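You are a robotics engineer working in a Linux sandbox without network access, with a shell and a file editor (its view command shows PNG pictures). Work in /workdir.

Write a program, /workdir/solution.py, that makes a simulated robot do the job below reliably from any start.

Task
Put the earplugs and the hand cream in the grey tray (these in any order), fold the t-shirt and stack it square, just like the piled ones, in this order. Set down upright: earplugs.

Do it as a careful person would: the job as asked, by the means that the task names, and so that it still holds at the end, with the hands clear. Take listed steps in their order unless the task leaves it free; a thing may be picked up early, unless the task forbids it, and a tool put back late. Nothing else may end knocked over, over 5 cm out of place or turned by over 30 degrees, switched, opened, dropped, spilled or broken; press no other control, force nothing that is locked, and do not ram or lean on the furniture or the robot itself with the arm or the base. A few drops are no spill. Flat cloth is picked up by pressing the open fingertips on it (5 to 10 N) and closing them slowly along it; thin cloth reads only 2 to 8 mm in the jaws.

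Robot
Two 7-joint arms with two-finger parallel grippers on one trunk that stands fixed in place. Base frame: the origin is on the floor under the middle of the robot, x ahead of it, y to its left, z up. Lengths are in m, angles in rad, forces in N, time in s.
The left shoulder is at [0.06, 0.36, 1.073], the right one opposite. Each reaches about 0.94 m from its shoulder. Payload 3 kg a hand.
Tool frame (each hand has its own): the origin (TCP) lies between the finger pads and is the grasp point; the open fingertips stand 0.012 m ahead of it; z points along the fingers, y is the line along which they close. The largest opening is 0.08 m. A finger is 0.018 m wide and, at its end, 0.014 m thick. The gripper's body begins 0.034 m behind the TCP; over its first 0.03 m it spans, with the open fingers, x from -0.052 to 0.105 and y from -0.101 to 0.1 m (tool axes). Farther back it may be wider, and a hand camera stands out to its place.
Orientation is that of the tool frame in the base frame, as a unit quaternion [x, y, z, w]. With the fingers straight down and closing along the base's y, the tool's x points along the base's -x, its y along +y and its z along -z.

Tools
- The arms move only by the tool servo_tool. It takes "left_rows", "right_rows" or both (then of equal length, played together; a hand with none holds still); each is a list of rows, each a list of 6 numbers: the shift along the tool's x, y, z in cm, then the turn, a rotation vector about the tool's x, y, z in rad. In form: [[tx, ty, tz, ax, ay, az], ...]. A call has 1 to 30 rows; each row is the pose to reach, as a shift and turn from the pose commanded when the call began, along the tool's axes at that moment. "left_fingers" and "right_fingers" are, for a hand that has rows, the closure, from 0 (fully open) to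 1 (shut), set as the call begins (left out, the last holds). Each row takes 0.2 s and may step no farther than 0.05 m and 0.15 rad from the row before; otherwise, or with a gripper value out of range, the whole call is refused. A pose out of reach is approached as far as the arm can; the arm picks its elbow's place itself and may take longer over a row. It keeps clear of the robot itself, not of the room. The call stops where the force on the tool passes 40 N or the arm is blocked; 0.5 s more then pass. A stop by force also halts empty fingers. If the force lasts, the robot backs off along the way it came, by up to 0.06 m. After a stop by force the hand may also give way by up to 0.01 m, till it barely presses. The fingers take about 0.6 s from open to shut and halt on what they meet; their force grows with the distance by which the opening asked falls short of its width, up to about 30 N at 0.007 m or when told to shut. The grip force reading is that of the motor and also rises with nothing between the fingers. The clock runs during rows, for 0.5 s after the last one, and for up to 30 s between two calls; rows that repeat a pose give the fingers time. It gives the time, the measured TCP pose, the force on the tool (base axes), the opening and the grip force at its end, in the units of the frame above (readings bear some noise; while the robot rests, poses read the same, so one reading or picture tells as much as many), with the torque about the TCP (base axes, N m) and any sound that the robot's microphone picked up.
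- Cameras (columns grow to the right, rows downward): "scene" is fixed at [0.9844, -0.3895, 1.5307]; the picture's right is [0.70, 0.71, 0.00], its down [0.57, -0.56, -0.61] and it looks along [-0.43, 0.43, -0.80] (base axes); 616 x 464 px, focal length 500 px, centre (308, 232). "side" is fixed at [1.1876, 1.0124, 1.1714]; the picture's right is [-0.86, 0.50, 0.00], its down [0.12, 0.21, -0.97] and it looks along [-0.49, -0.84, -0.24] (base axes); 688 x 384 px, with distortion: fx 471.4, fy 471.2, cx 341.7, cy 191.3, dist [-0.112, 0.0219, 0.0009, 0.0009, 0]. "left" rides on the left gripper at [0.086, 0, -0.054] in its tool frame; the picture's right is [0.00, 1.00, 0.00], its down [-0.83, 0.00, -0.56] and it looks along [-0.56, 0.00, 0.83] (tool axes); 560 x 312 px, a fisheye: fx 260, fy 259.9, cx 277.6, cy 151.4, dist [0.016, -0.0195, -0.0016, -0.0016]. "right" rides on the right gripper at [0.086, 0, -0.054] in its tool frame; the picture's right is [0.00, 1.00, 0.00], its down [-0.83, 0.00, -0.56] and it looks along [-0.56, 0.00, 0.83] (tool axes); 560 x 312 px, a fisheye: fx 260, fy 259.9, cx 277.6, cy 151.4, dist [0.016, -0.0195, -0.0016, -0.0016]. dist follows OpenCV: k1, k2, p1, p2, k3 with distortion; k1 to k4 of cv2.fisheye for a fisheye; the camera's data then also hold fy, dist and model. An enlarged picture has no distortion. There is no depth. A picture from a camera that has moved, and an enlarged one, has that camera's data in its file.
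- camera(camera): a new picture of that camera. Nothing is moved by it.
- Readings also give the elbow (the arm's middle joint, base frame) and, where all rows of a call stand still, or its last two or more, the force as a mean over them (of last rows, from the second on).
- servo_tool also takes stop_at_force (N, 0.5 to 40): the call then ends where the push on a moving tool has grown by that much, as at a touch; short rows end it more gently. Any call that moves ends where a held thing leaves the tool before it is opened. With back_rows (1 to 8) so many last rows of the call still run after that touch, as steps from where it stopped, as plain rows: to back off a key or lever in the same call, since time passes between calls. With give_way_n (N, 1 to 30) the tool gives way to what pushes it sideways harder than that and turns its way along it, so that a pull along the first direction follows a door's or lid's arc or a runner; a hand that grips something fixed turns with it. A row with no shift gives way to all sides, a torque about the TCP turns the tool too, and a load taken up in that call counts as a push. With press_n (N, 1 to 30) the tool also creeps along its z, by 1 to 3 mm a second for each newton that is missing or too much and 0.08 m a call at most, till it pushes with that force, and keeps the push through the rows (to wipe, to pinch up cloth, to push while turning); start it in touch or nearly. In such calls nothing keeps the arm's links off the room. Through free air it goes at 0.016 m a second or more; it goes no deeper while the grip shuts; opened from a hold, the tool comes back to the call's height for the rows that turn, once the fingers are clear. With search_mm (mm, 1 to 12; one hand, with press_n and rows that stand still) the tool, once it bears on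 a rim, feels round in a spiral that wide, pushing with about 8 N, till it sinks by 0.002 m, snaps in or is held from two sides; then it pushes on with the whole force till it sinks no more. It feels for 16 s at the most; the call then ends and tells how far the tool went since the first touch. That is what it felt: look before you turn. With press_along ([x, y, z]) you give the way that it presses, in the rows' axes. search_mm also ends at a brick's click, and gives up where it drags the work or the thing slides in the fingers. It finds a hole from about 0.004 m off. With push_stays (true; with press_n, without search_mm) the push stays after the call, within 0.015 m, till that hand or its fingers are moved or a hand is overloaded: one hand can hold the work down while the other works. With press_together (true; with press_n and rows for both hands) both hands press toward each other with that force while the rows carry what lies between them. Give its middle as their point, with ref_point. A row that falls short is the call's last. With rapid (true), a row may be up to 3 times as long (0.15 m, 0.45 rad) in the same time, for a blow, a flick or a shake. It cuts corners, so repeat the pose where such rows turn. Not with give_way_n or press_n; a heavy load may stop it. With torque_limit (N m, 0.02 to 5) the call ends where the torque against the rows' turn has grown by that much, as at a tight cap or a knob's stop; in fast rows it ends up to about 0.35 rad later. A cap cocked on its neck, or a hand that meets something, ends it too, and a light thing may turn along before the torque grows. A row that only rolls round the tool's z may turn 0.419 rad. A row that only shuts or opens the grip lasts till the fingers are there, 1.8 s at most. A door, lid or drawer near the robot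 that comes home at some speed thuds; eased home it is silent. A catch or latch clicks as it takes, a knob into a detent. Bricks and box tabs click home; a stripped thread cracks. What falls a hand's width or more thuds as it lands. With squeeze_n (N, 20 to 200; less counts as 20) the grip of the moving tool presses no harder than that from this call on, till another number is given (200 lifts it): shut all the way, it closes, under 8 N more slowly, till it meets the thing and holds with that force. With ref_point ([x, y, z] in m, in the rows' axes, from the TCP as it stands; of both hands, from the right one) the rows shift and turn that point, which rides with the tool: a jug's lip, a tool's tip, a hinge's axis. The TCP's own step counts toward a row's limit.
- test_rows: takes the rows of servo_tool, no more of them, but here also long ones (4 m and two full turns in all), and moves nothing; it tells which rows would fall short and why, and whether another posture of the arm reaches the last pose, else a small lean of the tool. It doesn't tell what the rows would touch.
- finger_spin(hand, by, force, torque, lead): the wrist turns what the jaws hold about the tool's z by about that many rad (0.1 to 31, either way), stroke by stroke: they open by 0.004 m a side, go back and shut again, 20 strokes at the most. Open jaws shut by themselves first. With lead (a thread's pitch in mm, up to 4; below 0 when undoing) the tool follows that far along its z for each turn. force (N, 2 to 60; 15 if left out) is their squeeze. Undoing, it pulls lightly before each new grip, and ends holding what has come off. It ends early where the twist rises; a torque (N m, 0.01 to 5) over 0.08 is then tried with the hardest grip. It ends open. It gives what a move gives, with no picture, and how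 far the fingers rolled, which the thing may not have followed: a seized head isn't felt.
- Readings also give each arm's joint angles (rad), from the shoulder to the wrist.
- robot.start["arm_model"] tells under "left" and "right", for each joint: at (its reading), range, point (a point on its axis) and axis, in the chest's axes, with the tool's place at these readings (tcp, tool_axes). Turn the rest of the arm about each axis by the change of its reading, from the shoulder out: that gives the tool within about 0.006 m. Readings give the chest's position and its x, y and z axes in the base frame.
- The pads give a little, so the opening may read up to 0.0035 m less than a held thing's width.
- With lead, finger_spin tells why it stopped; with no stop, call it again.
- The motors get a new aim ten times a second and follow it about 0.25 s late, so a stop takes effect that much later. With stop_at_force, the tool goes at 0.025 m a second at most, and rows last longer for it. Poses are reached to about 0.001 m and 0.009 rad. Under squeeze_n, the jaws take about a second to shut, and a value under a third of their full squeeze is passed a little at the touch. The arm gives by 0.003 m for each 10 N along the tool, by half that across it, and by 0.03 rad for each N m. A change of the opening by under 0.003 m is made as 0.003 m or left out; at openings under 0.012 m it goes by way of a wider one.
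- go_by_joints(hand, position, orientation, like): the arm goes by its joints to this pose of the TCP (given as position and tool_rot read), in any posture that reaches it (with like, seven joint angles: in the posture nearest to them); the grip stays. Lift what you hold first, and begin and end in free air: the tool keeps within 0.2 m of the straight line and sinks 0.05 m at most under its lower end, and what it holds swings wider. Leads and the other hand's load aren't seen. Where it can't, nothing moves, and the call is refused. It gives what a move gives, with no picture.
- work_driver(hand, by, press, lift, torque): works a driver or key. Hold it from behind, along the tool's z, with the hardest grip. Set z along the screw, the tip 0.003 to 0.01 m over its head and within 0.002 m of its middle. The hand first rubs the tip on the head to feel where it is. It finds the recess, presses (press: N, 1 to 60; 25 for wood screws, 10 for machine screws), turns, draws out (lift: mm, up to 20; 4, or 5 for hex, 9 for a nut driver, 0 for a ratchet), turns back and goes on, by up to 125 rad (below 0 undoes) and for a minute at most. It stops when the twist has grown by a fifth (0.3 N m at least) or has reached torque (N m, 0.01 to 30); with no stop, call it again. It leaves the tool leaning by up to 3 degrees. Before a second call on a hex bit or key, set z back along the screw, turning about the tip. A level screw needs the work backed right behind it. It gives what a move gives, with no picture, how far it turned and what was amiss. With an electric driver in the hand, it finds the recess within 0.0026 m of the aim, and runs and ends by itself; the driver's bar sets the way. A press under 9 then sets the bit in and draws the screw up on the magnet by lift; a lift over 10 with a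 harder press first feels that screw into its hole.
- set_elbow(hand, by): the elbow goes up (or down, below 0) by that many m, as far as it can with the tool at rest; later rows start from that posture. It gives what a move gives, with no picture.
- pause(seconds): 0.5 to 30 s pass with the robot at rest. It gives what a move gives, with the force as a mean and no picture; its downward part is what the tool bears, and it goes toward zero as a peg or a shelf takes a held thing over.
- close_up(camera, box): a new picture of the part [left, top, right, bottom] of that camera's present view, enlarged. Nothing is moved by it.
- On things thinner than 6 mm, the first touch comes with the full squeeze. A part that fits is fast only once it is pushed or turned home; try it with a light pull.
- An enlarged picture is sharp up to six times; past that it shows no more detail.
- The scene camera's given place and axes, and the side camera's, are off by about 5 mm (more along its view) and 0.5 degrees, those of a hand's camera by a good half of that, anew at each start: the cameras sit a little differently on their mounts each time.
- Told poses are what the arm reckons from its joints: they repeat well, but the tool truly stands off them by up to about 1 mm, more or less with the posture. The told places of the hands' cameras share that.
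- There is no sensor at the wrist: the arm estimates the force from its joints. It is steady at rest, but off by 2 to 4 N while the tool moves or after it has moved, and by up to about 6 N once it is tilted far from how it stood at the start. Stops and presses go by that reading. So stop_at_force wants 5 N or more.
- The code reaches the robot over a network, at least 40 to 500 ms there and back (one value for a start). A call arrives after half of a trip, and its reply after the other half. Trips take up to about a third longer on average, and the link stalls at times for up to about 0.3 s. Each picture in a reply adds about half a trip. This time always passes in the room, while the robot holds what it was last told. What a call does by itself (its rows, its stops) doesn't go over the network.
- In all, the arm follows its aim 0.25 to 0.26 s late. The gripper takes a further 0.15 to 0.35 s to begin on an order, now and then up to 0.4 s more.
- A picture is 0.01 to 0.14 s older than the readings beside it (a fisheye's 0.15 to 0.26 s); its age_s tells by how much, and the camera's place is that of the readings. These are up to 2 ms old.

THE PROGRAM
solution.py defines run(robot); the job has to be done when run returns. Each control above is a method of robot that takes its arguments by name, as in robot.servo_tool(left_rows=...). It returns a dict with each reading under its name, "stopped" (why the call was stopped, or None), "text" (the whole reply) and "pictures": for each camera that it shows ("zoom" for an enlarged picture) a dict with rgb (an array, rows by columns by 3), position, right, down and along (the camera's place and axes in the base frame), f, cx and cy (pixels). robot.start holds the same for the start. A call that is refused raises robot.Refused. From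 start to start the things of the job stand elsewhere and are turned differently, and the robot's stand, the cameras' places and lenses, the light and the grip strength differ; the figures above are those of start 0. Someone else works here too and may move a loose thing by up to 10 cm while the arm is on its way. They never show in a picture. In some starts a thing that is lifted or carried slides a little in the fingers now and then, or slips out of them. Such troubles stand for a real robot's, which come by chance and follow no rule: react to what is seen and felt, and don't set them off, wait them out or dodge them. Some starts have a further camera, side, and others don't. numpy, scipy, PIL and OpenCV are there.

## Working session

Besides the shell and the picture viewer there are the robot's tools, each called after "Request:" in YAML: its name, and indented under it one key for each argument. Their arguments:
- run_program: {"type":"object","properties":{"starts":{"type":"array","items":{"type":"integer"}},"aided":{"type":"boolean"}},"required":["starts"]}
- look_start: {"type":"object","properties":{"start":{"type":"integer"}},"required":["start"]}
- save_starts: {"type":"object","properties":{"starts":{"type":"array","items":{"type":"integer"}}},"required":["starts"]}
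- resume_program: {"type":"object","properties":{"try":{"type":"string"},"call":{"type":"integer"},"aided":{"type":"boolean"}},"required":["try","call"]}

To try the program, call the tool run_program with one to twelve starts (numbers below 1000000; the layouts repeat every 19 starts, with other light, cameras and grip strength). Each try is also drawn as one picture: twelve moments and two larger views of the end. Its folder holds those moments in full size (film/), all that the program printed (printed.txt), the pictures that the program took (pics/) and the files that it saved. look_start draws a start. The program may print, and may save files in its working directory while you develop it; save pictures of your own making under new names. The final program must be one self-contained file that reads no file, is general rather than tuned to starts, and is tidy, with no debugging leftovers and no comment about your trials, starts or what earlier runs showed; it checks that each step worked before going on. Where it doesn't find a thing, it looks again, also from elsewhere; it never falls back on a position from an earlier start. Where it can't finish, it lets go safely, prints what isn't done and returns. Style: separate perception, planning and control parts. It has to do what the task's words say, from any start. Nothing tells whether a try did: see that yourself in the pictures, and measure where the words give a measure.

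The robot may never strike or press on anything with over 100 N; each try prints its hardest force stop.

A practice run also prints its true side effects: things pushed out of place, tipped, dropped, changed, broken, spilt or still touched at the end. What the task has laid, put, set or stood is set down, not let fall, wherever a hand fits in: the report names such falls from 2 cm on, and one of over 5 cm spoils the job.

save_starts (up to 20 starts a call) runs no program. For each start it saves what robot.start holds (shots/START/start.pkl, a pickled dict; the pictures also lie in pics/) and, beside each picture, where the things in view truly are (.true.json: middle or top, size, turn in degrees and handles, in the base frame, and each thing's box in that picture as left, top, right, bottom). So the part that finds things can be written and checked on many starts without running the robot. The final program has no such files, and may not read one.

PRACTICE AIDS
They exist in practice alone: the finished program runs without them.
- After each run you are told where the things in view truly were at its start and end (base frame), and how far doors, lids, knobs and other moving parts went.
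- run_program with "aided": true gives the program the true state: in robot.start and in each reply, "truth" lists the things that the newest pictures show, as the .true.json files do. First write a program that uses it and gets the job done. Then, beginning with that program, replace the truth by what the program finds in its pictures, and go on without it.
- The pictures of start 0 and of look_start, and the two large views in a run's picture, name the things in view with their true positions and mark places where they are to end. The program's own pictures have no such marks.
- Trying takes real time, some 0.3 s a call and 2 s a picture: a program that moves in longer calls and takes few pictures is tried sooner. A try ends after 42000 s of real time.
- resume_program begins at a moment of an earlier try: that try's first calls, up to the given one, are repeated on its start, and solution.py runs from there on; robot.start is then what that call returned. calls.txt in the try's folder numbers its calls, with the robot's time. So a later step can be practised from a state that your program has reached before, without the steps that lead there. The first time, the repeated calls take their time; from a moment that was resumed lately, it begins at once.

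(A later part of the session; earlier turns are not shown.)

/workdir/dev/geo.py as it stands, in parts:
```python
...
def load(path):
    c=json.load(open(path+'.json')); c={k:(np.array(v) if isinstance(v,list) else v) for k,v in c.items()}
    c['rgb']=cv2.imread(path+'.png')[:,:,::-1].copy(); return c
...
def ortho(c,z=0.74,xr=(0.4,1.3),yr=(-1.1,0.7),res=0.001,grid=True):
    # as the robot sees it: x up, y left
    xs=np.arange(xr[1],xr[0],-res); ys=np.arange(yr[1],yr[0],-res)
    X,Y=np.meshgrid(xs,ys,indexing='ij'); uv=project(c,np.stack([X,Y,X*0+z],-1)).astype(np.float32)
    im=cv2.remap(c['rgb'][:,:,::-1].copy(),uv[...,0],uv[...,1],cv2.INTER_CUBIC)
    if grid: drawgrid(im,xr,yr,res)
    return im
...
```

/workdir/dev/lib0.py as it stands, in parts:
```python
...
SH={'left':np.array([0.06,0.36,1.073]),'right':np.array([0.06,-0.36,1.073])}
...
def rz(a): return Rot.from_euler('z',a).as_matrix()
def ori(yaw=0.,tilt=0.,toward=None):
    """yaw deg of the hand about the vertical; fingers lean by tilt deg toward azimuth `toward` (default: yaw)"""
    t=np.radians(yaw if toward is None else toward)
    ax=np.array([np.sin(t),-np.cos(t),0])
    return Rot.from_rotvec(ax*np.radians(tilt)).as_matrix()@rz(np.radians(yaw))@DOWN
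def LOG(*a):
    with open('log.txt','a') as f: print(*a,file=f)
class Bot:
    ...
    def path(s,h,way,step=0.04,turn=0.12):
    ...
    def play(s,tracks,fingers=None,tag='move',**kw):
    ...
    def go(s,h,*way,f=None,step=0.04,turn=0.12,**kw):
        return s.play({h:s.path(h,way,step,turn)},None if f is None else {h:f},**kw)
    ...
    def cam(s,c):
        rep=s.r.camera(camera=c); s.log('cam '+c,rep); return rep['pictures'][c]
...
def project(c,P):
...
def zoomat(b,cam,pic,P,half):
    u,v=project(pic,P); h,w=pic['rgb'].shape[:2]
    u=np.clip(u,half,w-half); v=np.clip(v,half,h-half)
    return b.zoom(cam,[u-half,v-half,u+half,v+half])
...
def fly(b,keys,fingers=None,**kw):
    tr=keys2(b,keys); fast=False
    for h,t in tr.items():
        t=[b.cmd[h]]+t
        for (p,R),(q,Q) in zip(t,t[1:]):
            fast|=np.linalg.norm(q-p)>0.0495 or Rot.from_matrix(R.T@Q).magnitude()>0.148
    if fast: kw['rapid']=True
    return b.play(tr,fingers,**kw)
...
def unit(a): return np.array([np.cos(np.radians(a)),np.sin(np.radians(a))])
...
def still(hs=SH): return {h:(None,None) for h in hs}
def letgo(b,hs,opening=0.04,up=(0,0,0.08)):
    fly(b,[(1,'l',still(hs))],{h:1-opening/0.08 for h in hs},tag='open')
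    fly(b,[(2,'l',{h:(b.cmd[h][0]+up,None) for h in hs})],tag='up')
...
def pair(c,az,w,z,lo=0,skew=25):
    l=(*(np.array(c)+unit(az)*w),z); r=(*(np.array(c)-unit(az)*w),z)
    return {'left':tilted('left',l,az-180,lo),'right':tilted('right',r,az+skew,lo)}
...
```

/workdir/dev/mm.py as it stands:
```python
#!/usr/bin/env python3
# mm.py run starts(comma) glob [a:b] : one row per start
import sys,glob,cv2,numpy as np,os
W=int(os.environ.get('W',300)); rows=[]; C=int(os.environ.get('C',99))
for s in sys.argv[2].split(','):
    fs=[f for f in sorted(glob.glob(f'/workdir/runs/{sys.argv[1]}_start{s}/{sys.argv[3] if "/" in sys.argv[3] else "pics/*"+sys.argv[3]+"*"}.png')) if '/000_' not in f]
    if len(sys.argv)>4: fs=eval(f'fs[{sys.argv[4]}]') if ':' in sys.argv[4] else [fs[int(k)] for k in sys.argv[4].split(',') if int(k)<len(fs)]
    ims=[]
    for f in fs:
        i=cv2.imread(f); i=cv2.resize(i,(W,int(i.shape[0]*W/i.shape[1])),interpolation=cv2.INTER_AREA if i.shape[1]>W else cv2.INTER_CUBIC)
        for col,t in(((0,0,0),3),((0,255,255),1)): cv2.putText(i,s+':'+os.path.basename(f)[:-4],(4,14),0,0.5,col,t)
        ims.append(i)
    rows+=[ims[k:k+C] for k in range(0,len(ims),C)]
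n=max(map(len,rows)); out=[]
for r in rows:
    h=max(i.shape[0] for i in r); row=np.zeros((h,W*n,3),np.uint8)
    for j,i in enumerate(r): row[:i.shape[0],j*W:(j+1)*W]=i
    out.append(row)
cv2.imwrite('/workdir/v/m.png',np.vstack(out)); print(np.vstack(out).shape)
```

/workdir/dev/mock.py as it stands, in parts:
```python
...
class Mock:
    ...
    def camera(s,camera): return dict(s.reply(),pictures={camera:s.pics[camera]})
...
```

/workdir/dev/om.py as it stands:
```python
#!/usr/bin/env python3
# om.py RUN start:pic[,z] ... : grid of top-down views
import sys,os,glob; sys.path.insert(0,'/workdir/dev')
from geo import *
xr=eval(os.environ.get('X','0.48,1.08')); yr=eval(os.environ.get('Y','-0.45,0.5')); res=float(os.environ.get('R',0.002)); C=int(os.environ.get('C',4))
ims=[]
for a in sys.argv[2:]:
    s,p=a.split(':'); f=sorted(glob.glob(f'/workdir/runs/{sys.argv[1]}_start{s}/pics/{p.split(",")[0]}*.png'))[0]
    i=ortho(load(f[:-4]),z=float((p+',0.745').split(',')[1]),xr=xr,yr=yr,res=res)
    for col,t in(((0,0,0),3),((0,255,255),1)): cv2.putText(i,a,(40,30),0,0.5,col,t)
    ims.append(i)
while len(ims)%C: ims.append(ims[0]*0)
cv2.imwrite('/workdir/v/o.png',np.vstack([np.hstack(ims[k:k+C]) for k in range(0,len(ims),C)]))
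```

View /workdir/v/m.png

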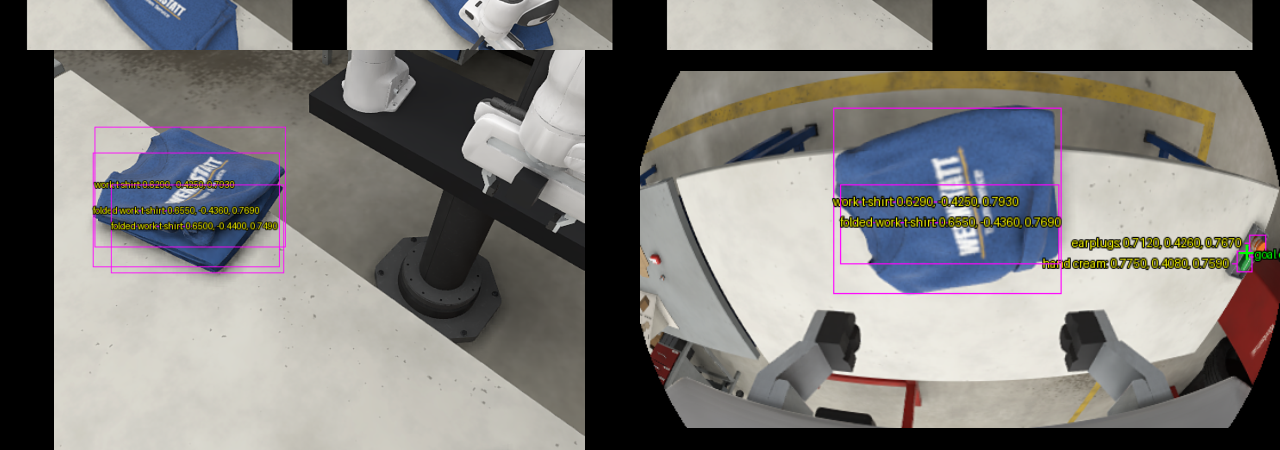

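```bash
cd /workdir; cat runs/024_start6/pics/000_side.json; echo; sed -n 98,112p runs/024_start6/calls.txt; cat > dev/e20.py <<'EOF'
def ends(b):
    for t in b.r.camera(camera='scene')['truth']:
        if 'shirt' in t['name']: LOG('   ',{k:v for k,v in t.items() if k not in('box',)})
def run(robot):
    b=Bot(robot); pc,pa=np.array([0.643,-0.422]),-75.1; pl,pw=0.335,0.27
    w=0.126; u=unit(pa); n=unit(pa+90); az=pa+180
    mid=pc-u*(pl/2-0.025-w); P=lambda s,z,lo=0,e=0,dw=0:pair(mid+n*(s-pw/2)-u*e,az,w+dw,0.779+z,lo)
    b.cam('side')
    fly(b,[(9,'s',P(0.02,0.56,30,0.02,0.006)),(5,'l',still())]); b.cam('scene'); b.cam('side'); b.cam('right')
    fly(b,[(6,'i',P(0.15,0.40,25,0.02,0.006)),(6,'o',P(0.275,0.26,20,0.02,0.006))]); b.cam('scene'); b.cam('side')
    fly(b,[(6,'i',P(0.15,0.17,10,0.01,0.006))]); b.cam('scene'); b.cam('side')
    fly(b,[(6,'o',P(0.02,0.04,0,0,0.006))]); b.cam('scene')
    letgo(b,SH,0.04,(-0.02,0.02,0.08))
    fly(b,[(9,'s',{'left':((0.5,0.2,1.1),ori(0,0)),'right':((0.50,pc[1],1.15),ori(0,0))})],{'left':0,'right':0})
    b.cam('scene'); b.cam('right'); b.cam('side'); ends(b)
EOF
cat dev/lib0.py dev/e20.py > solution.py
```

```text
98 199.4 s servo_tool
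99 201.5 s servo_tool
100 202.9 s servo_tool
101 205.7 s servo_tool
102 207.5 s servo_tool
103 207.8 s camera
104 208.2 s camera
105 212.5 s servo_tool
106 212.8 s camera
107 213.2 s camera
108 215.9 s servo_tool
109 216.2 s camera
110 216.6 s camera
111 219.9 s servo_tool
112 220.2 s cameracat: runs/024_start6/pics/000_side.json: No such file or directory
```

```bash
cd /workdir; cat runs/023_start6/pics/000_side.json
```

```text
{"position": [1.1019, -0.6264, 1.1921], "right": [0.7235, 0.6904, 0.0], "down": [0.2936, -0.3076, -0.9051], "along": [-0.6248, 0.6548, -0.4252], "f": 416.1, "cx": 341.7, "cy": 191.3, "fy": 415.9, "dist": [-0.112, 0.0219, 0.0009, 0.0009, 0], "model": "radial", "age_s": 0.137}
```

Request:
resume_program:
  try: "024_start6"
  call: 105
  aided: true

```text
start 6: the program ran to its end; ended at 235 s after 20 calls; force stops 1, the hardest at 40 N; side effects: tee pile was pushed out of place; picture: runs/025_start6/film.png
truly, at the start (base frame, m): earplugs middle [0.629, -0.076, 0.763], turned 23.0 degrees; grey tray top [0.709, 0.187, 0.744], turned -104.0 degrees; hand cream middle [0.687, 0.001, 0.755], turned 177.0 degrees; work t-shirt middle [0.79, -0.291, 0.757], its own corners (two of the hem, then the upper outer ends) [[0.758, -0.438, 0.742], [0.78, -0.432, 0.741], [0.596, -0.231, 0.741], [0.687, -0.324, 0.746]], the middle of its top edge [0.854, -0.038, 0.746], 32% lying open; grey tray middle [0.709, 0.187, 0.752], turned -104.0 degrees
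truly, at the end (base frame, m): earplugs middle [0.712, 0.426, 0.767], turned 32.0 degrees; grey tray top [0.753, 0.423, 0.744], turned -104.0 degrees; hand cream middle [0.775, 0.408, 0.759], turned 169.0 degrees; work t-shirt middle [0.637, -0.416, 0.793], its own corners (two of the hem, then the upper outer ends) [[0.739, -0.558, 0.781], [0.66, -0.551, 0.781], [0.694, -0.432, 0.792], [0.615, -0.47, 0.78]], the middle of its top edge [0.684, -0.583, 0.782], 27% lying open; folded work t-shirt middle [0.655, -0.436, 0.769], turned -164.0 degrees; folded work t-shirt middle [0.65, -0.44, 0.749], turned -166.0 degrees
```

```bash
cd /workdir; grep -E "T hem|name" runs/025_start6/log.txt | cut -c1-420; ls runs/025_start6/pics | grep png | tr '\n' ' '; python3 - <<'EOF'
import cv2,glob,numpy as np,sys
sys.path.insert(0,'/workdir/dev'); import geo
ims=[]
for f in sorted(glob.glob('/workdir/runs/025_start6/pics/*.png')):
    c=geo.load(f[:-4]); i=c['rgb'][:,:,::-1]
    if 'side' in f: u,v=geo.project(c,[0.66,-0.42,0.92]); h=170
    elif 'scene' in f: u,v=geo.project(c,[0.66,-0.42,0.86]); h=130
    else: u,v=280,150; h=170
    ims.append(cv2.warpAffine(i,np.array([[230/h,0,230-u*230/h],[0,230/h,230-v*230/h]]),(460,460),flags=cv2.INTER_CUBIC)); cv2.putText(ims[-1],f[-13:-4],(5,15),0,0.5,(0,255,255))
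ims=ims[-12:]
while len(ims)%4: ims.append(ims[0]*0)
cv2.imwrite('/workdir/v/m.png',np.vstack([np.hstack(ims[k:k+4]) for k in range(0,len(ims),4)]))
EOF
```

```text
      T hem 0.604,-0.300,1.029 0.624,-0.259,1.258 cuff 0.578,-0.167,1.167 0.670,-0.184,0.915 neck 0.621,-0.300,1.265 top 1.387 open 0.09
      T hem 0.571,-0.611,0.998 0.561,-0.576,1.215 cuff 0.509,-0.479,1.129 0.572,-0.478,0.880 neck 0.584,-0.600,1.232 top 1.353 open 0.08
      T hem 0.748,-0.554,0.781 0.811,-0.506,0.911 cuff 0.757,-0.409,0.827 0.615,-0.470,0.781 neck 0.847,-0.527,0.926 top 1.048 open 0.16
      T hem 0.748,-0.554,0.781 0.706,-0.538,0.818 cuff 0.723,-0.426,0.790 0.615,-0.470,0.781 neck 0.759,-0.558,0.842 top 0.954 open 0.19
      T hem 0.739,-0.558,0.781 0.660,-0.551,0.781 cuff 0.693,-0.432,0.794 0.615,-0.470,0.780 neck 0.685,-0.583,0.782 top 0.846 open 0.26
      T hem 0.739,-0.558,0.781 0.660,-0.551,0.781 cuff 0.694,-0.432,0.792 0.615,-0.470,0.780 neck 0.684,-0.583,0.782 top 0.844 open 0.27
    {'name': 'work t-shirt', 'centre': [0.637, -0.416, 0.793], 'corners': [[0.825, -0.52, 0.79], [0.725, -0.265, 0.807], [0.472, -0.3, 0.806], [0.567, -0.61, 0.803]], 'top_z': 0.844, 'own_corners': [[0.739, -0.558, 0.781], [0.66, -0.551, 0.781], [0.694, -0.432, 0.792], [0.615, -0.47, 0.78]], 'lies_open': 0.27, 'neck': [0.684, -0.583, 0.782]}
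    {'name': 'folded work t-shirt', 'centre': [0.655, -0.436, 0.769], 'size': [0.286, 0.372, 0.02], 'yaw': -164.0, 'tilt': 0, 'foot_top_z': [0.76, 0.779]}
    {'name': 'folded work t-shirt', 'centre': [0.65, -0.44, 0.749], 'size': [0.286, 0.372, 0.02], 'yaw': -166.0, 'tilt': 0, 'foot_top_z': [0.736, 0.762]}
136_side.png 138_scene.png 139_side.png 140_right.png 142_scene.png 143_side.png 145_scene.png 146_side.png 148_scene.png 152_scene.png 153_right.png 154_side.png 155_scene.png 
```

View /workdir/v/m.png

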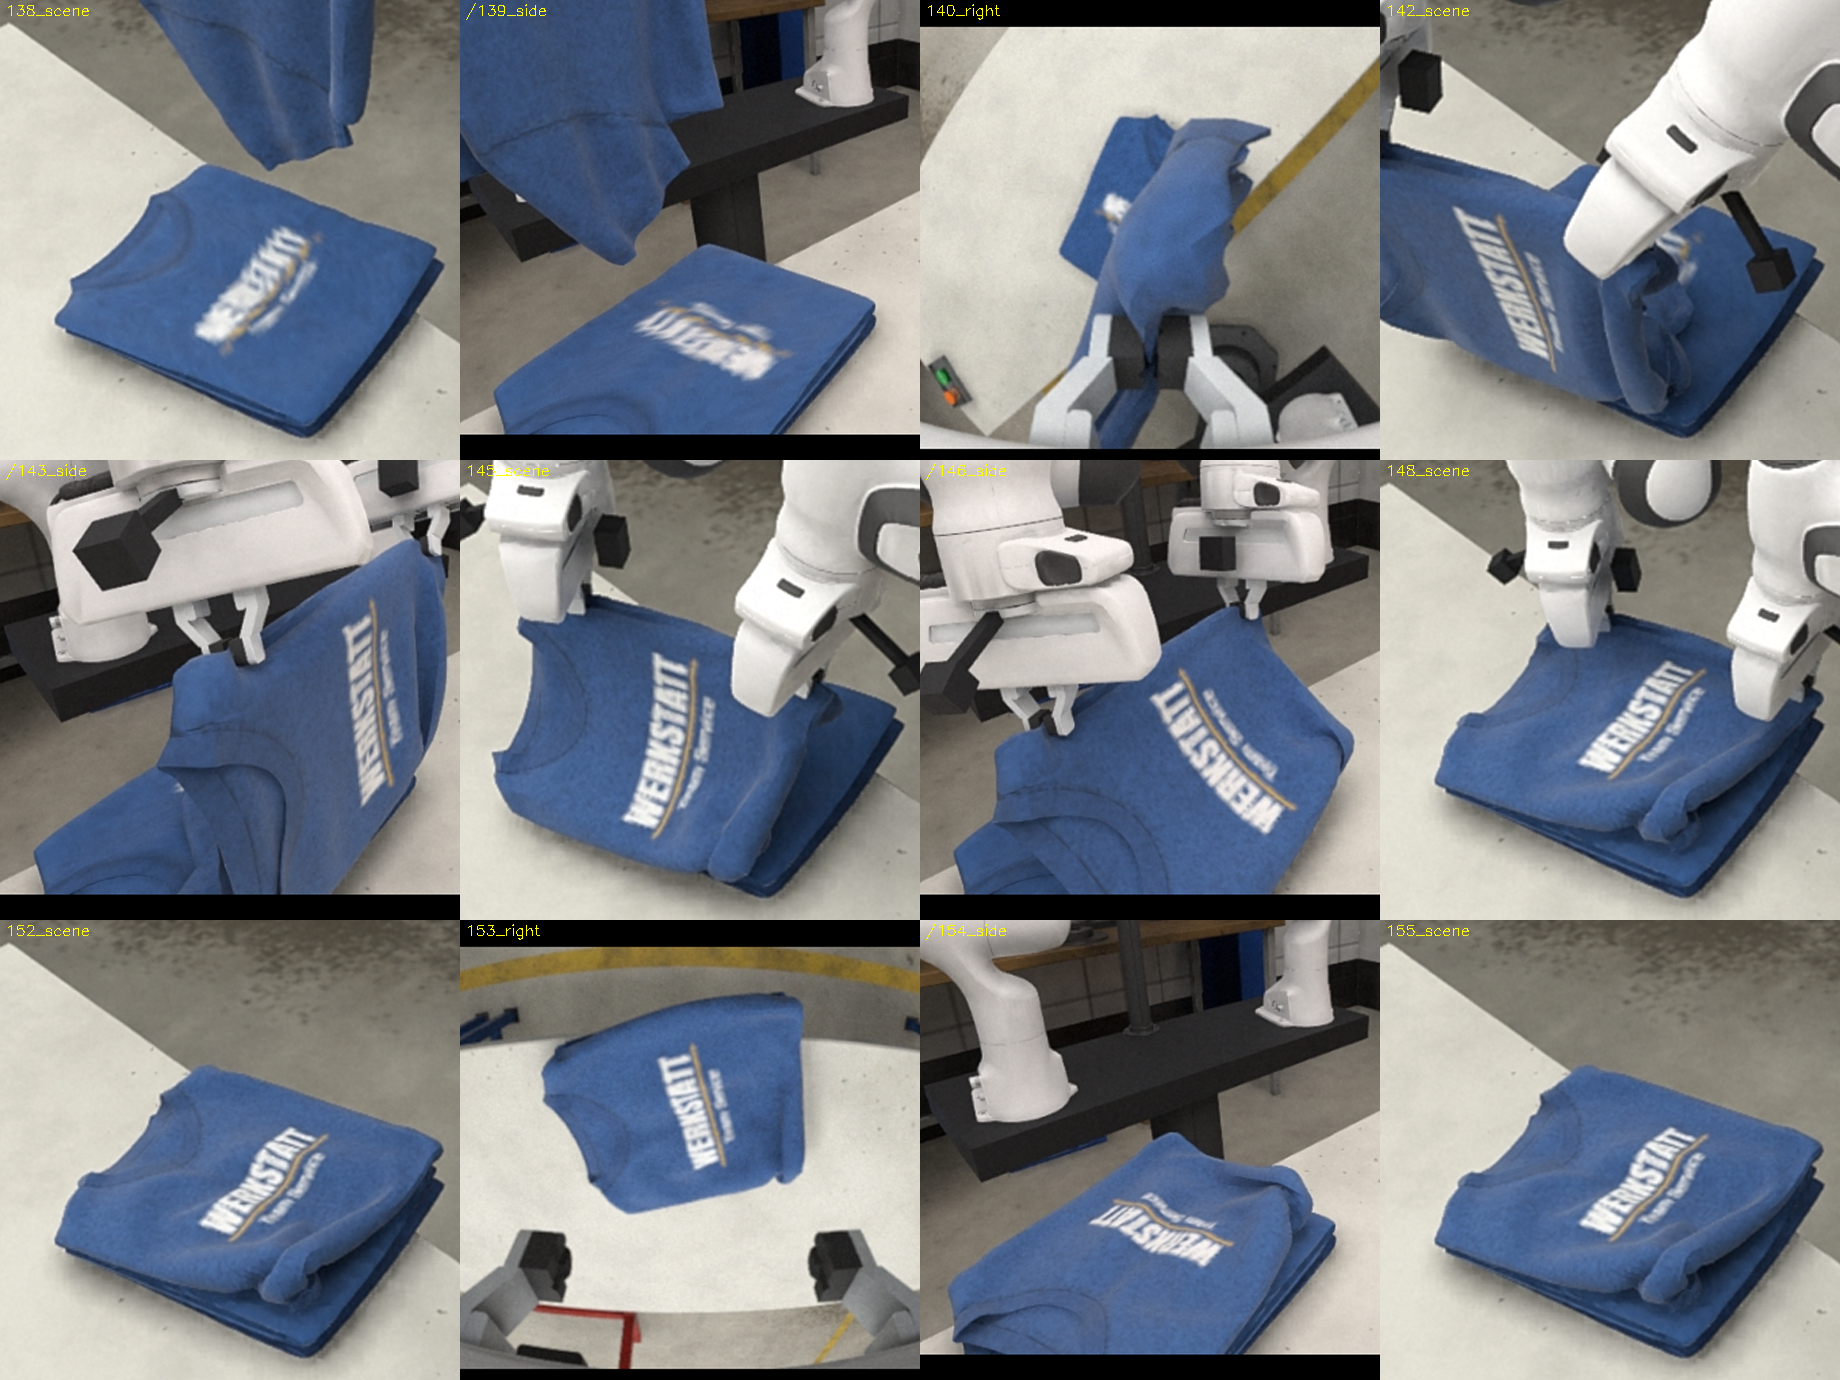

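```bash
cd /workdir; python3 - <<'EOF'
import cv2,glob,numpy as np,sys
sys.path.insert(0,'/workdir/dev'); import geo
ims=[]
def box(c,yaw,size,z):
    a=np.radians(yaw); u=np.array([np.cos(a),np.sin(a)]); v=np.array([-u[1],u[0]]); K=[(1,1),(1,-1),(-1,-1),(-1,1),(1,1)]
    K=np.array([np.r_[c+u*i*size[0]/2+v*j*size[1]/2,z] for i,j in K]); return np.vstack([np.linspace(a,b,20) for a,b in zip(K,K[1:])])
for f in ['024_start6/pics/124_right','025_start6/pics/138_scene','025_start6/pics/139_side']:
    c=geo.load('/workdir/runs/'+f); i=c['rgb'][:,:,::-1]; u,v=geo.project(c,[0.65,-0.43,0.77]); k=620/(330 if 'side' in f else 260)
    M=np.array([[k,0,310-u*k],[0,k,310-v*k]]); im=cv2.warpAffine(i,M,(620,620),flags=cv2.INTER_CUBIC)
    for P,col in((box(np.array([0.655,-0.436]),-164,(0.286,0.372),0.779),(0,0,255)),(box(np.array([0.65,-0.44]),-166,(0.286,0.372),0.74),(0,200,0))):
        cv2.polylines(im,[(geo.project(c,P)@M[:,:2].T+M[:,2]).astype(np.int32)],False,col,1)
    ims.append(im)
cv2.imwrite('/workdir/v/m.png',np.hstack(ims))
EOF
```

```text
(no output)
```

View /workdir/v/m.png

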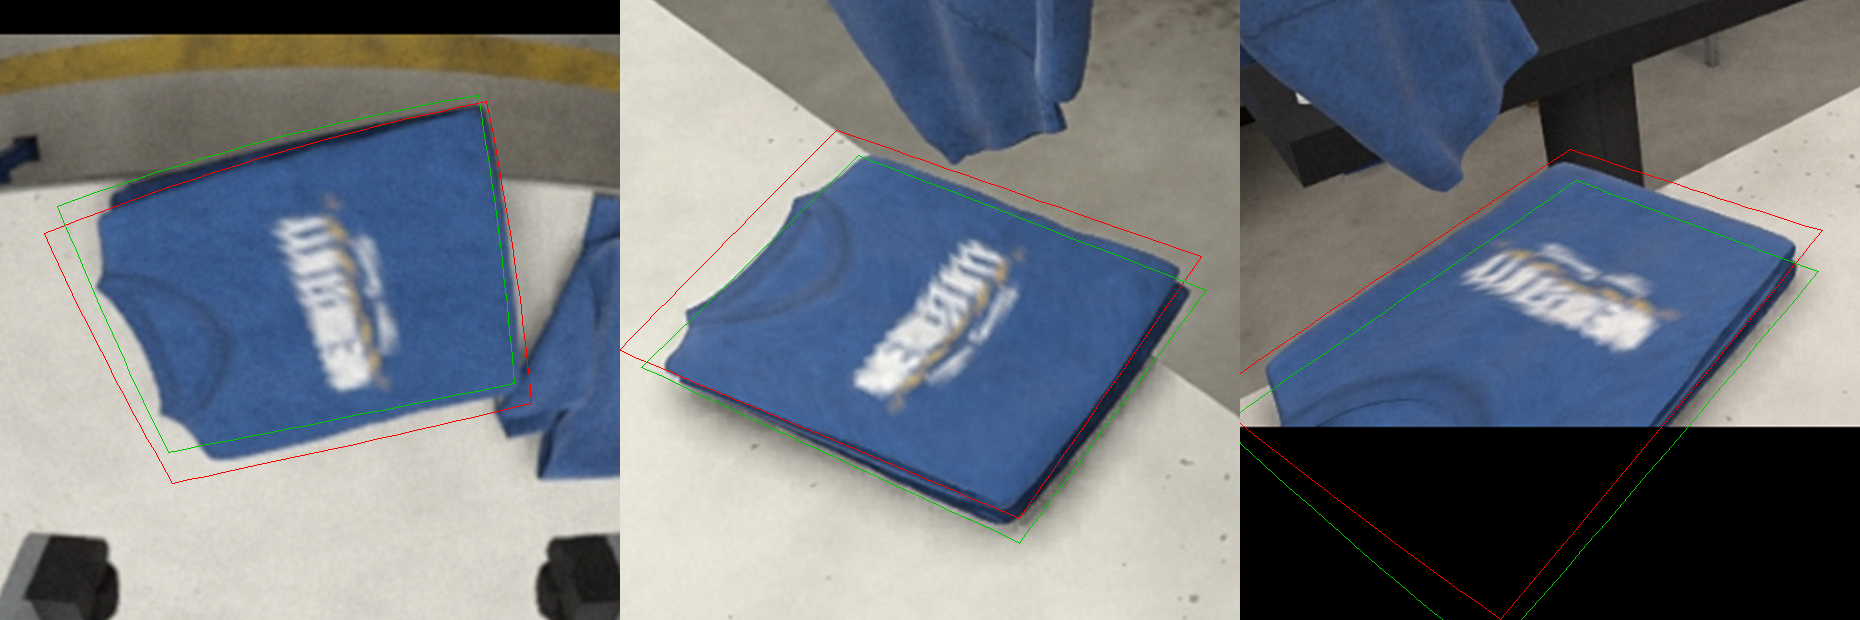

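```bash
cd /workdir; python3 - <<'EOF'
import cv2,glob,numpy as np,sys
sys.path.insert(0,'/workdir/dev'); import geo
for st,a,b,xr,yr in((0,'122','125',(0.58,0.78),(-0.5,-0.35)),(0,'123','125',(0.58,0.78),(-0.5,-0.35)),(3,'079','077',(0.58,0.78),(-0.5,-0.35)),(4,'088','086',(0.58,0.78),(-0.5,-0.35))):
    A,B=[geo.load(glob.glob(f'runs/023_start{st}/pics/{k}*.png')[0][:-4]) for k in(a,b)]; o=[]
    for z in np.arange(0.74,0.80,0.002):
        I,J=[geo.ortho(c,z,xr,yr,0.001,False)[...,2].astype(float).ravel() for c in(A,B)]; o.append((round(np.corrcoef(I,J)[0,1],3),round(z,3)))
    print(st,A['position'],B['position'],max(o))
EOF
python3 - <<'EOF'
import cv2,glob,numpy as np,sys
sys.path.insert(0,'/workdir/dev'); import geo
ims=[]
for st,k in((0,'125'),(3,'077'),(4,'086')):
    c=geo.load(glob.glob(f'/workdir/runs/023_start{st}/pics/{k}*.png')[0][:-4]); ims.append(geo.ortho(c,0.772,(0.46,0.9),(-0.65,-0.21),0.0007))
cv2.imwrite('/workdir/v/m.png',np.hstack(ims))
EOF
```

```text
0 [ 0.4772 -0.1287  1.154 ] [ 0.4571 -0.428   1.2541] (np.float64(0.951), np.float64(0.772))
0 [0.4742 0.212  1.1515] [ 0.4571 -0.428   1.2541] (np.float64(0.923), np.float64(0.772))
3 [ 0.4762 -0.1489  1.1517] [ 0.4574 -0.4251  1.2514] (np.float64(0.983), np.float64(0.77))
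4 [ 0.4715 -0.1498  1.1501] [ 0.4542 -0.4253  1.25  ] (np.float64(0.976), np.float64(0.77))
```

View /workdir/v/m.png

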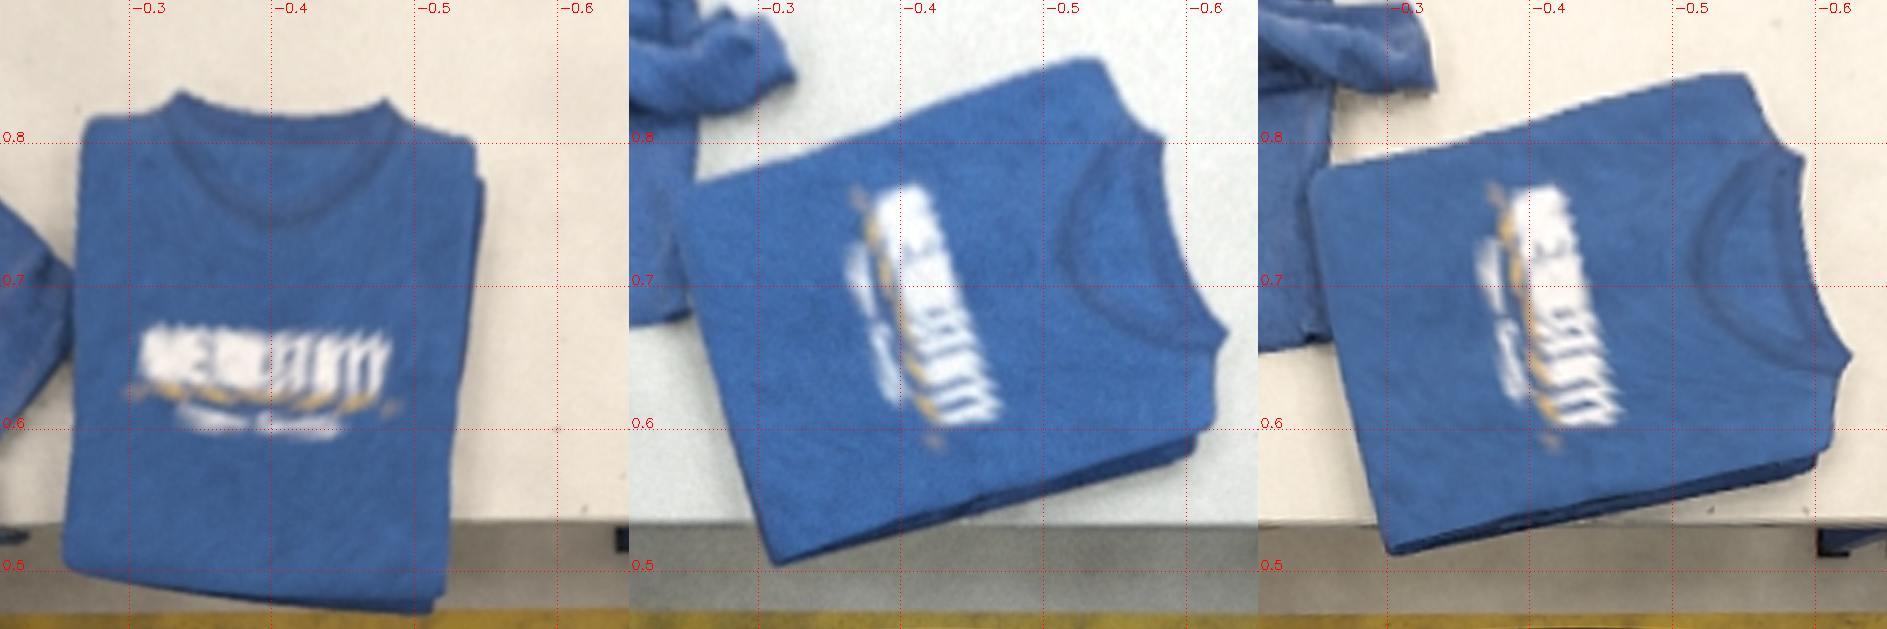

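```bash
cd /workdir; tail -3 runs/025_start6/calls.txt; cat >> dev/lib0.py <<'EOF'
def ends(b):
    for t in b.r.camera(camera='scene')['truth']:
        if 'neck' in t: LOG('   ',{k:v for k,v in t.items() if k not in('box',)})
EOF
X=0.40,0.86 Y=-0.68,-0.16 R=0.0007 C=1 python3 dev/om.py 025 6:153,0.81
```

```text
123 233.9 s camera
124 234.3 s camera
125 234.7 s camera
```

View /workdir/v/o.png

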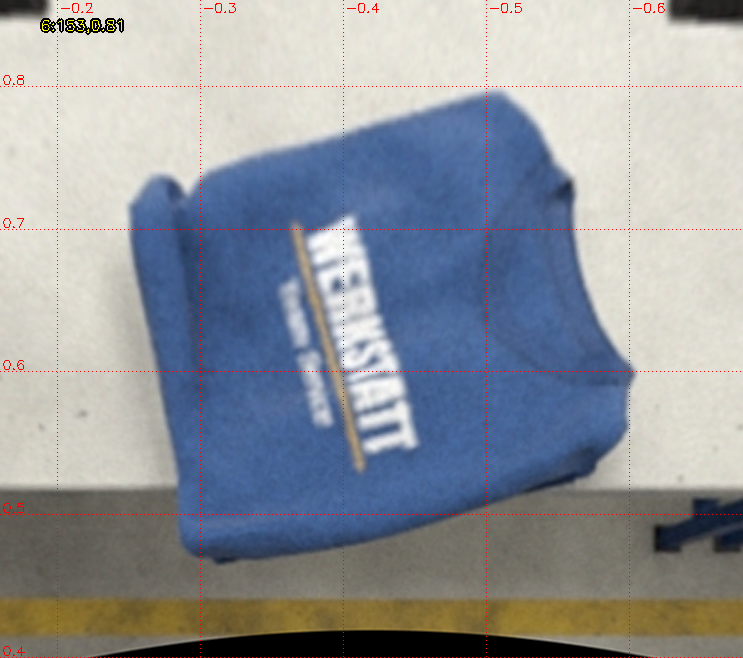

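```bash
cd /workdir; cat > dev/e21.py <<'EOF'
def views(b,pc):
    fly(b,[(6,'s',{'right':((0.52,pc[1],1.15),ori(0,0))})],{'right':0}); b.cam('right')
    p=b.cam('scene'); zoomat(b,'scene',p,[*pc,0.8],110); p=b.cam('side'); zoomat(b,'side',p,[*pc,0.8],150); ends(b)
def run(robot):
    b=Bot(robot); pc,pa=np.array([0.643,-0.422]),-75.1
    u=unit(pa); n=unit(pa+90); az=pa+180
    p=b.cam('scene'); zoomat(b,'scene',p,[*pc,0.8],110); p=b.cam('side'); zoomat(b,'side',p,[*pc,0.8],150)
    X=lambda e,s,z:(*(pc-u*e+n*s),z); R=ori(az)
    b.go('right',(X(0.085,0.07,0.90),R),(X(0.085,0.07,0.812),R),f=0.3,step=0.045,turn=0.145)
    b.cam('scene')
    b.go('right',(X(0.19,0.08,0.812),R),step=0.015); b.cam('scene')
    b.go('right',(X(0.20,0.08,0.90),R),step=0.03)
    b.go('right',((0.6,-0.4,1.05),ori(0)),step=0.048,turn=0.145)
    views(b,pc)
EOF
cat dev/lib0.py dev/e21.py > solution.py
```

```text
(no output)
```

Request:
resume_program:
  try: "025_start6"
  call: 122
  aided: true

```text
start 6: the program ran to its end; ended at 252 s after 17 calls; force stops 0; side effects: tee pile was pushed out of place; picture: runs/026_start6/film.png
truly, at the start (base frame, m): earplugs middle [0.629, -0.076, 0.763], turned 23.0 degrees; grey tray top [0.709, 0.187, 0.744], turned -104.0 degrees; hand cream middle [0.687, 0.001, 0.755], turned 177.0 degrees; work t-shirt middle [0.79, -0.291, 0.757], its own corners (two of the hem, then the upper outer ends) [[0.758, -0.438, 0.742], [0.78, -0.432, 0.741], [0.596, -0.231, 0.741], [0.687, -0.324, 0.746]], the middle of its top edge [0.854, -0.038, 0.746], 32% lying open; grey tray middle [0.709, 0.187, 0.752], turned -104.0 degrees
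truly, at the end (base frame, m): earplugs middle [0.712, 0.426, 0.767], turned 32.0 degrees; grey tray top [0.753, 0.423, 0.744], turned -104.0 degrees; hand cream middle [0.775, 0.408, 0.759], turned 169.0 degrees; work t-shirt middle [0.637, -0.413, 0.791], its own corners (two of the hem, then the upper outer ends) [[0.739, -0.554, 0.781], [0.66, -0.55, 0.781], [0.692, -0.43, 0.795], [0.615, -0.47, 0.78]], the middle of its top edge [0.687, -0.578, 0.782], 28% lying open; folded work t-shirt middle [0.654, -0.436, 0.769], turned -164.0 degrees; folded work t-shirt middle [0.65, -0.44, 0.749], turned -166.0 degrees
```

```bash
cd /workdir; grep -E "name" runs/026_start6/log.txt | cut -c1-420; W=600 C=3 python3 dev/mm.py 026 6 zoom; X=0.40,0.86 Y=-0.68,-0.16 R=0.00087 C=1 python3 dev/om.py 026 6:$(ls runs/026_start6/pics | grep right.png | tail -1 | cut -c1-3),0.81; python3 - <<'EOF'
import cv2
m=cv2.imread('/workdir/v/m.png'); o=cv2.imread('/workdir/v/o.png'); print(m.shape,o.shape)
h=min(o.shape[0],m.shape[0]//2); m[-h:,600:600+o.shape[1]]=o[:h]; cv2.imwrite('/workdir/v/m.png',m)
EOF
```

```text
    {'name': 'work t-shirt', 'centre': [0.637, -0.413, 0.791], 'corners': [[0.827, -0.514, 0.79], [0.717, -0.242, 0.796], [0.471, -0.3, 0.805], [0.571, -0.608, 0.802]], 'top_z': 0.823, 'own_corners': [[0.739, -0.554, 0.781], [0.66, -0.55, 0.781], [0.692, -0.43, 0.795], [0.615, -0.47, 0.78]], 'lies_open': 0.28, 'neck': [0.687, -0.578, 0.782]}
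(784, 1800, 3)
(784, 1800, 3) (529, 598, 3)
```

View /workdir/v/m.png

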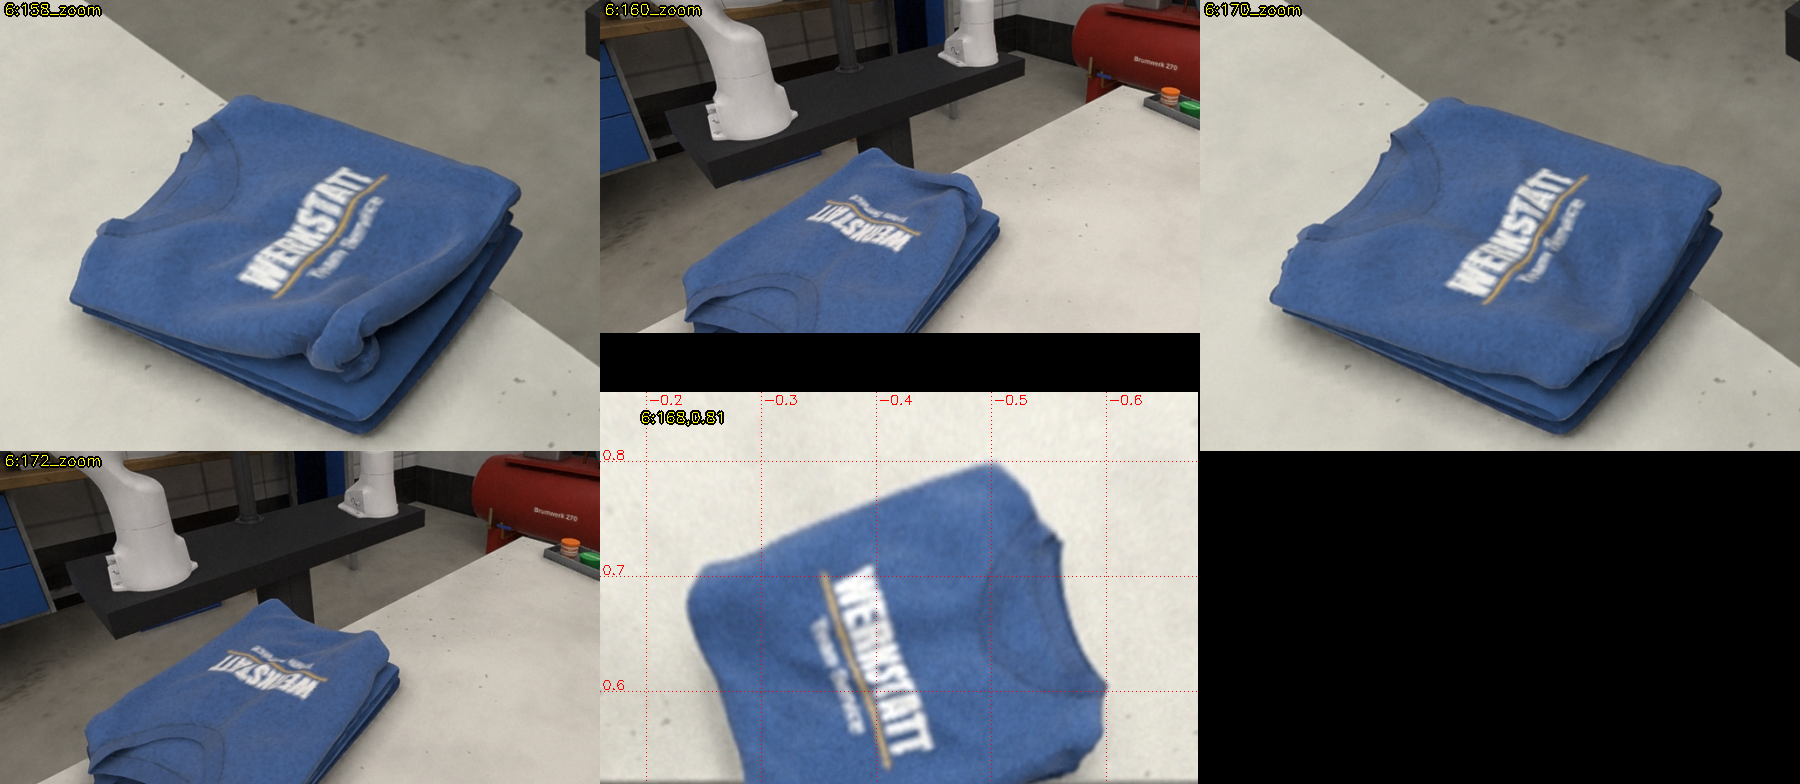

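```bash
cd /workdir; tail -2 runs/026_start6/calls.txt; cat > dev/e22.py <<'EOF'
def views(b,pc):
    fly(b,[(6,'s',{'right':((0.55,pc[1],1.15),ori(0,0))})],{'right':0}); b.cam('right')
    p=b.cam('scene'); zoomat(b,'scene',p,[*pc,0.8],110)
    for t in b.r.camera(camera='right')['truth']:
        if 'shirt' in t['name']: LOG('   ',{k:v for k,v in t.items() if k not in('box','size','foot_top_z','own_corners')})
def drag2(b,track,N,f,z=0.797):
    p,a=track[0]; b.go('right',((*p,z+0.06),ori(a)),step=0.048,turn=0.145,f=f); b.go('right',((*p,z+0.015),None),((*p,z+0.003),None),step=0.03)
    b.play({'right':[b.cmd['right']]*4},press_n=N,tag='press'); z=b.cmd['right'][0][2]
    b.go('right',*[((*p,z),ori(a)) for p,a in track[1:]],step=0.025,press_n=N,tag='drag')
    b.go('right',(b.cmd['right'][0]+[0,0,0.08],None),step=0.045)
def run(robot):
    b=Bot(robot); pc,pa=np.array([0.643,-0.422]),-75.1
    goal=np.array([0.732,-0.533])
    drag2(b,[(pc,0),(goal,0)],6,0); pc=goal; views(b,pc)
    u,v=unit(pa),unit(pa+90); piv=pc+u*0.16+v*0.13; g=pc-u*0.12-v*0.09
    drag2(b,[(piv+rz(np.radians(k))[:2,:2]@(g-piv),pa+39+k) for k in np.linspace(0,62,12)],6,0.75)
    views(b,np.array([0.78,-0.7]))
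EOF
cat dev/lib0.py dev/e22.py > solution.py
```

```text
138 251.3 s close_up
139 251.7 s camera
```

Request:
resume_program:
  try: "026_start6"
  call: 133
  aided: true

```text
start 6: the program ran to its end; ended at 278 s after 20 calls; force stops 0; side effects: tee pile was pushed out of place; picture: runs/027_start6/film.png
truly, at the start (base frame, m): earplugs middle [0.629, -0.076, 0.763], turned 23.0 degrees; grey tray top [0.709, 0.187, 0.744], turned -104.0 degrees; hand cream middle [0.687, 0.001, 0.755], turned 177.0 degrees; work t-shirt middle [0.79, -0.291, 0.757], its own corners (two of the hem, then the upper outer ends) [[0.758, -0.438, 0.742], [0.78, -0.432, 0.741], [0.596, -0.231, 0.741], [0.687, -0.324, 0.746]], the middle of its top edge [0.854, -0.038, 0.746], 32% lying open; grey tray middle [0.709, 0.187, 0.752], turned -104.0 degrees
truly, at the end (base frame, m): earplugs middle [0.712, 0.426, 0.767], turned 32.0 degrees; grey tray top [0.753, 0.423, 0.744], turned -104.0 degrees; hand cream middle [0.775, 0.408, 0.759], turned 169.0 degrees; work t-shirt middle [0.636, -0.703, 0.791], its own corners (two of the hem, then the upper outer ends) [[0.788, -0.627, 0.781], [0.771, -0.704, 0.781], [0.665, -0.65, 0.794], [0.684, -0.736, 0.78]], the middle of its top edge [0.805, -0.683, 0.782], 27% lying open; folded work t-shirt middle [0.656, -0.691, 0.769], turned -84.0 degrees; folded work t-shirt middle [0.661, -0.69, 0.749], turned -86.0 degrees
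```

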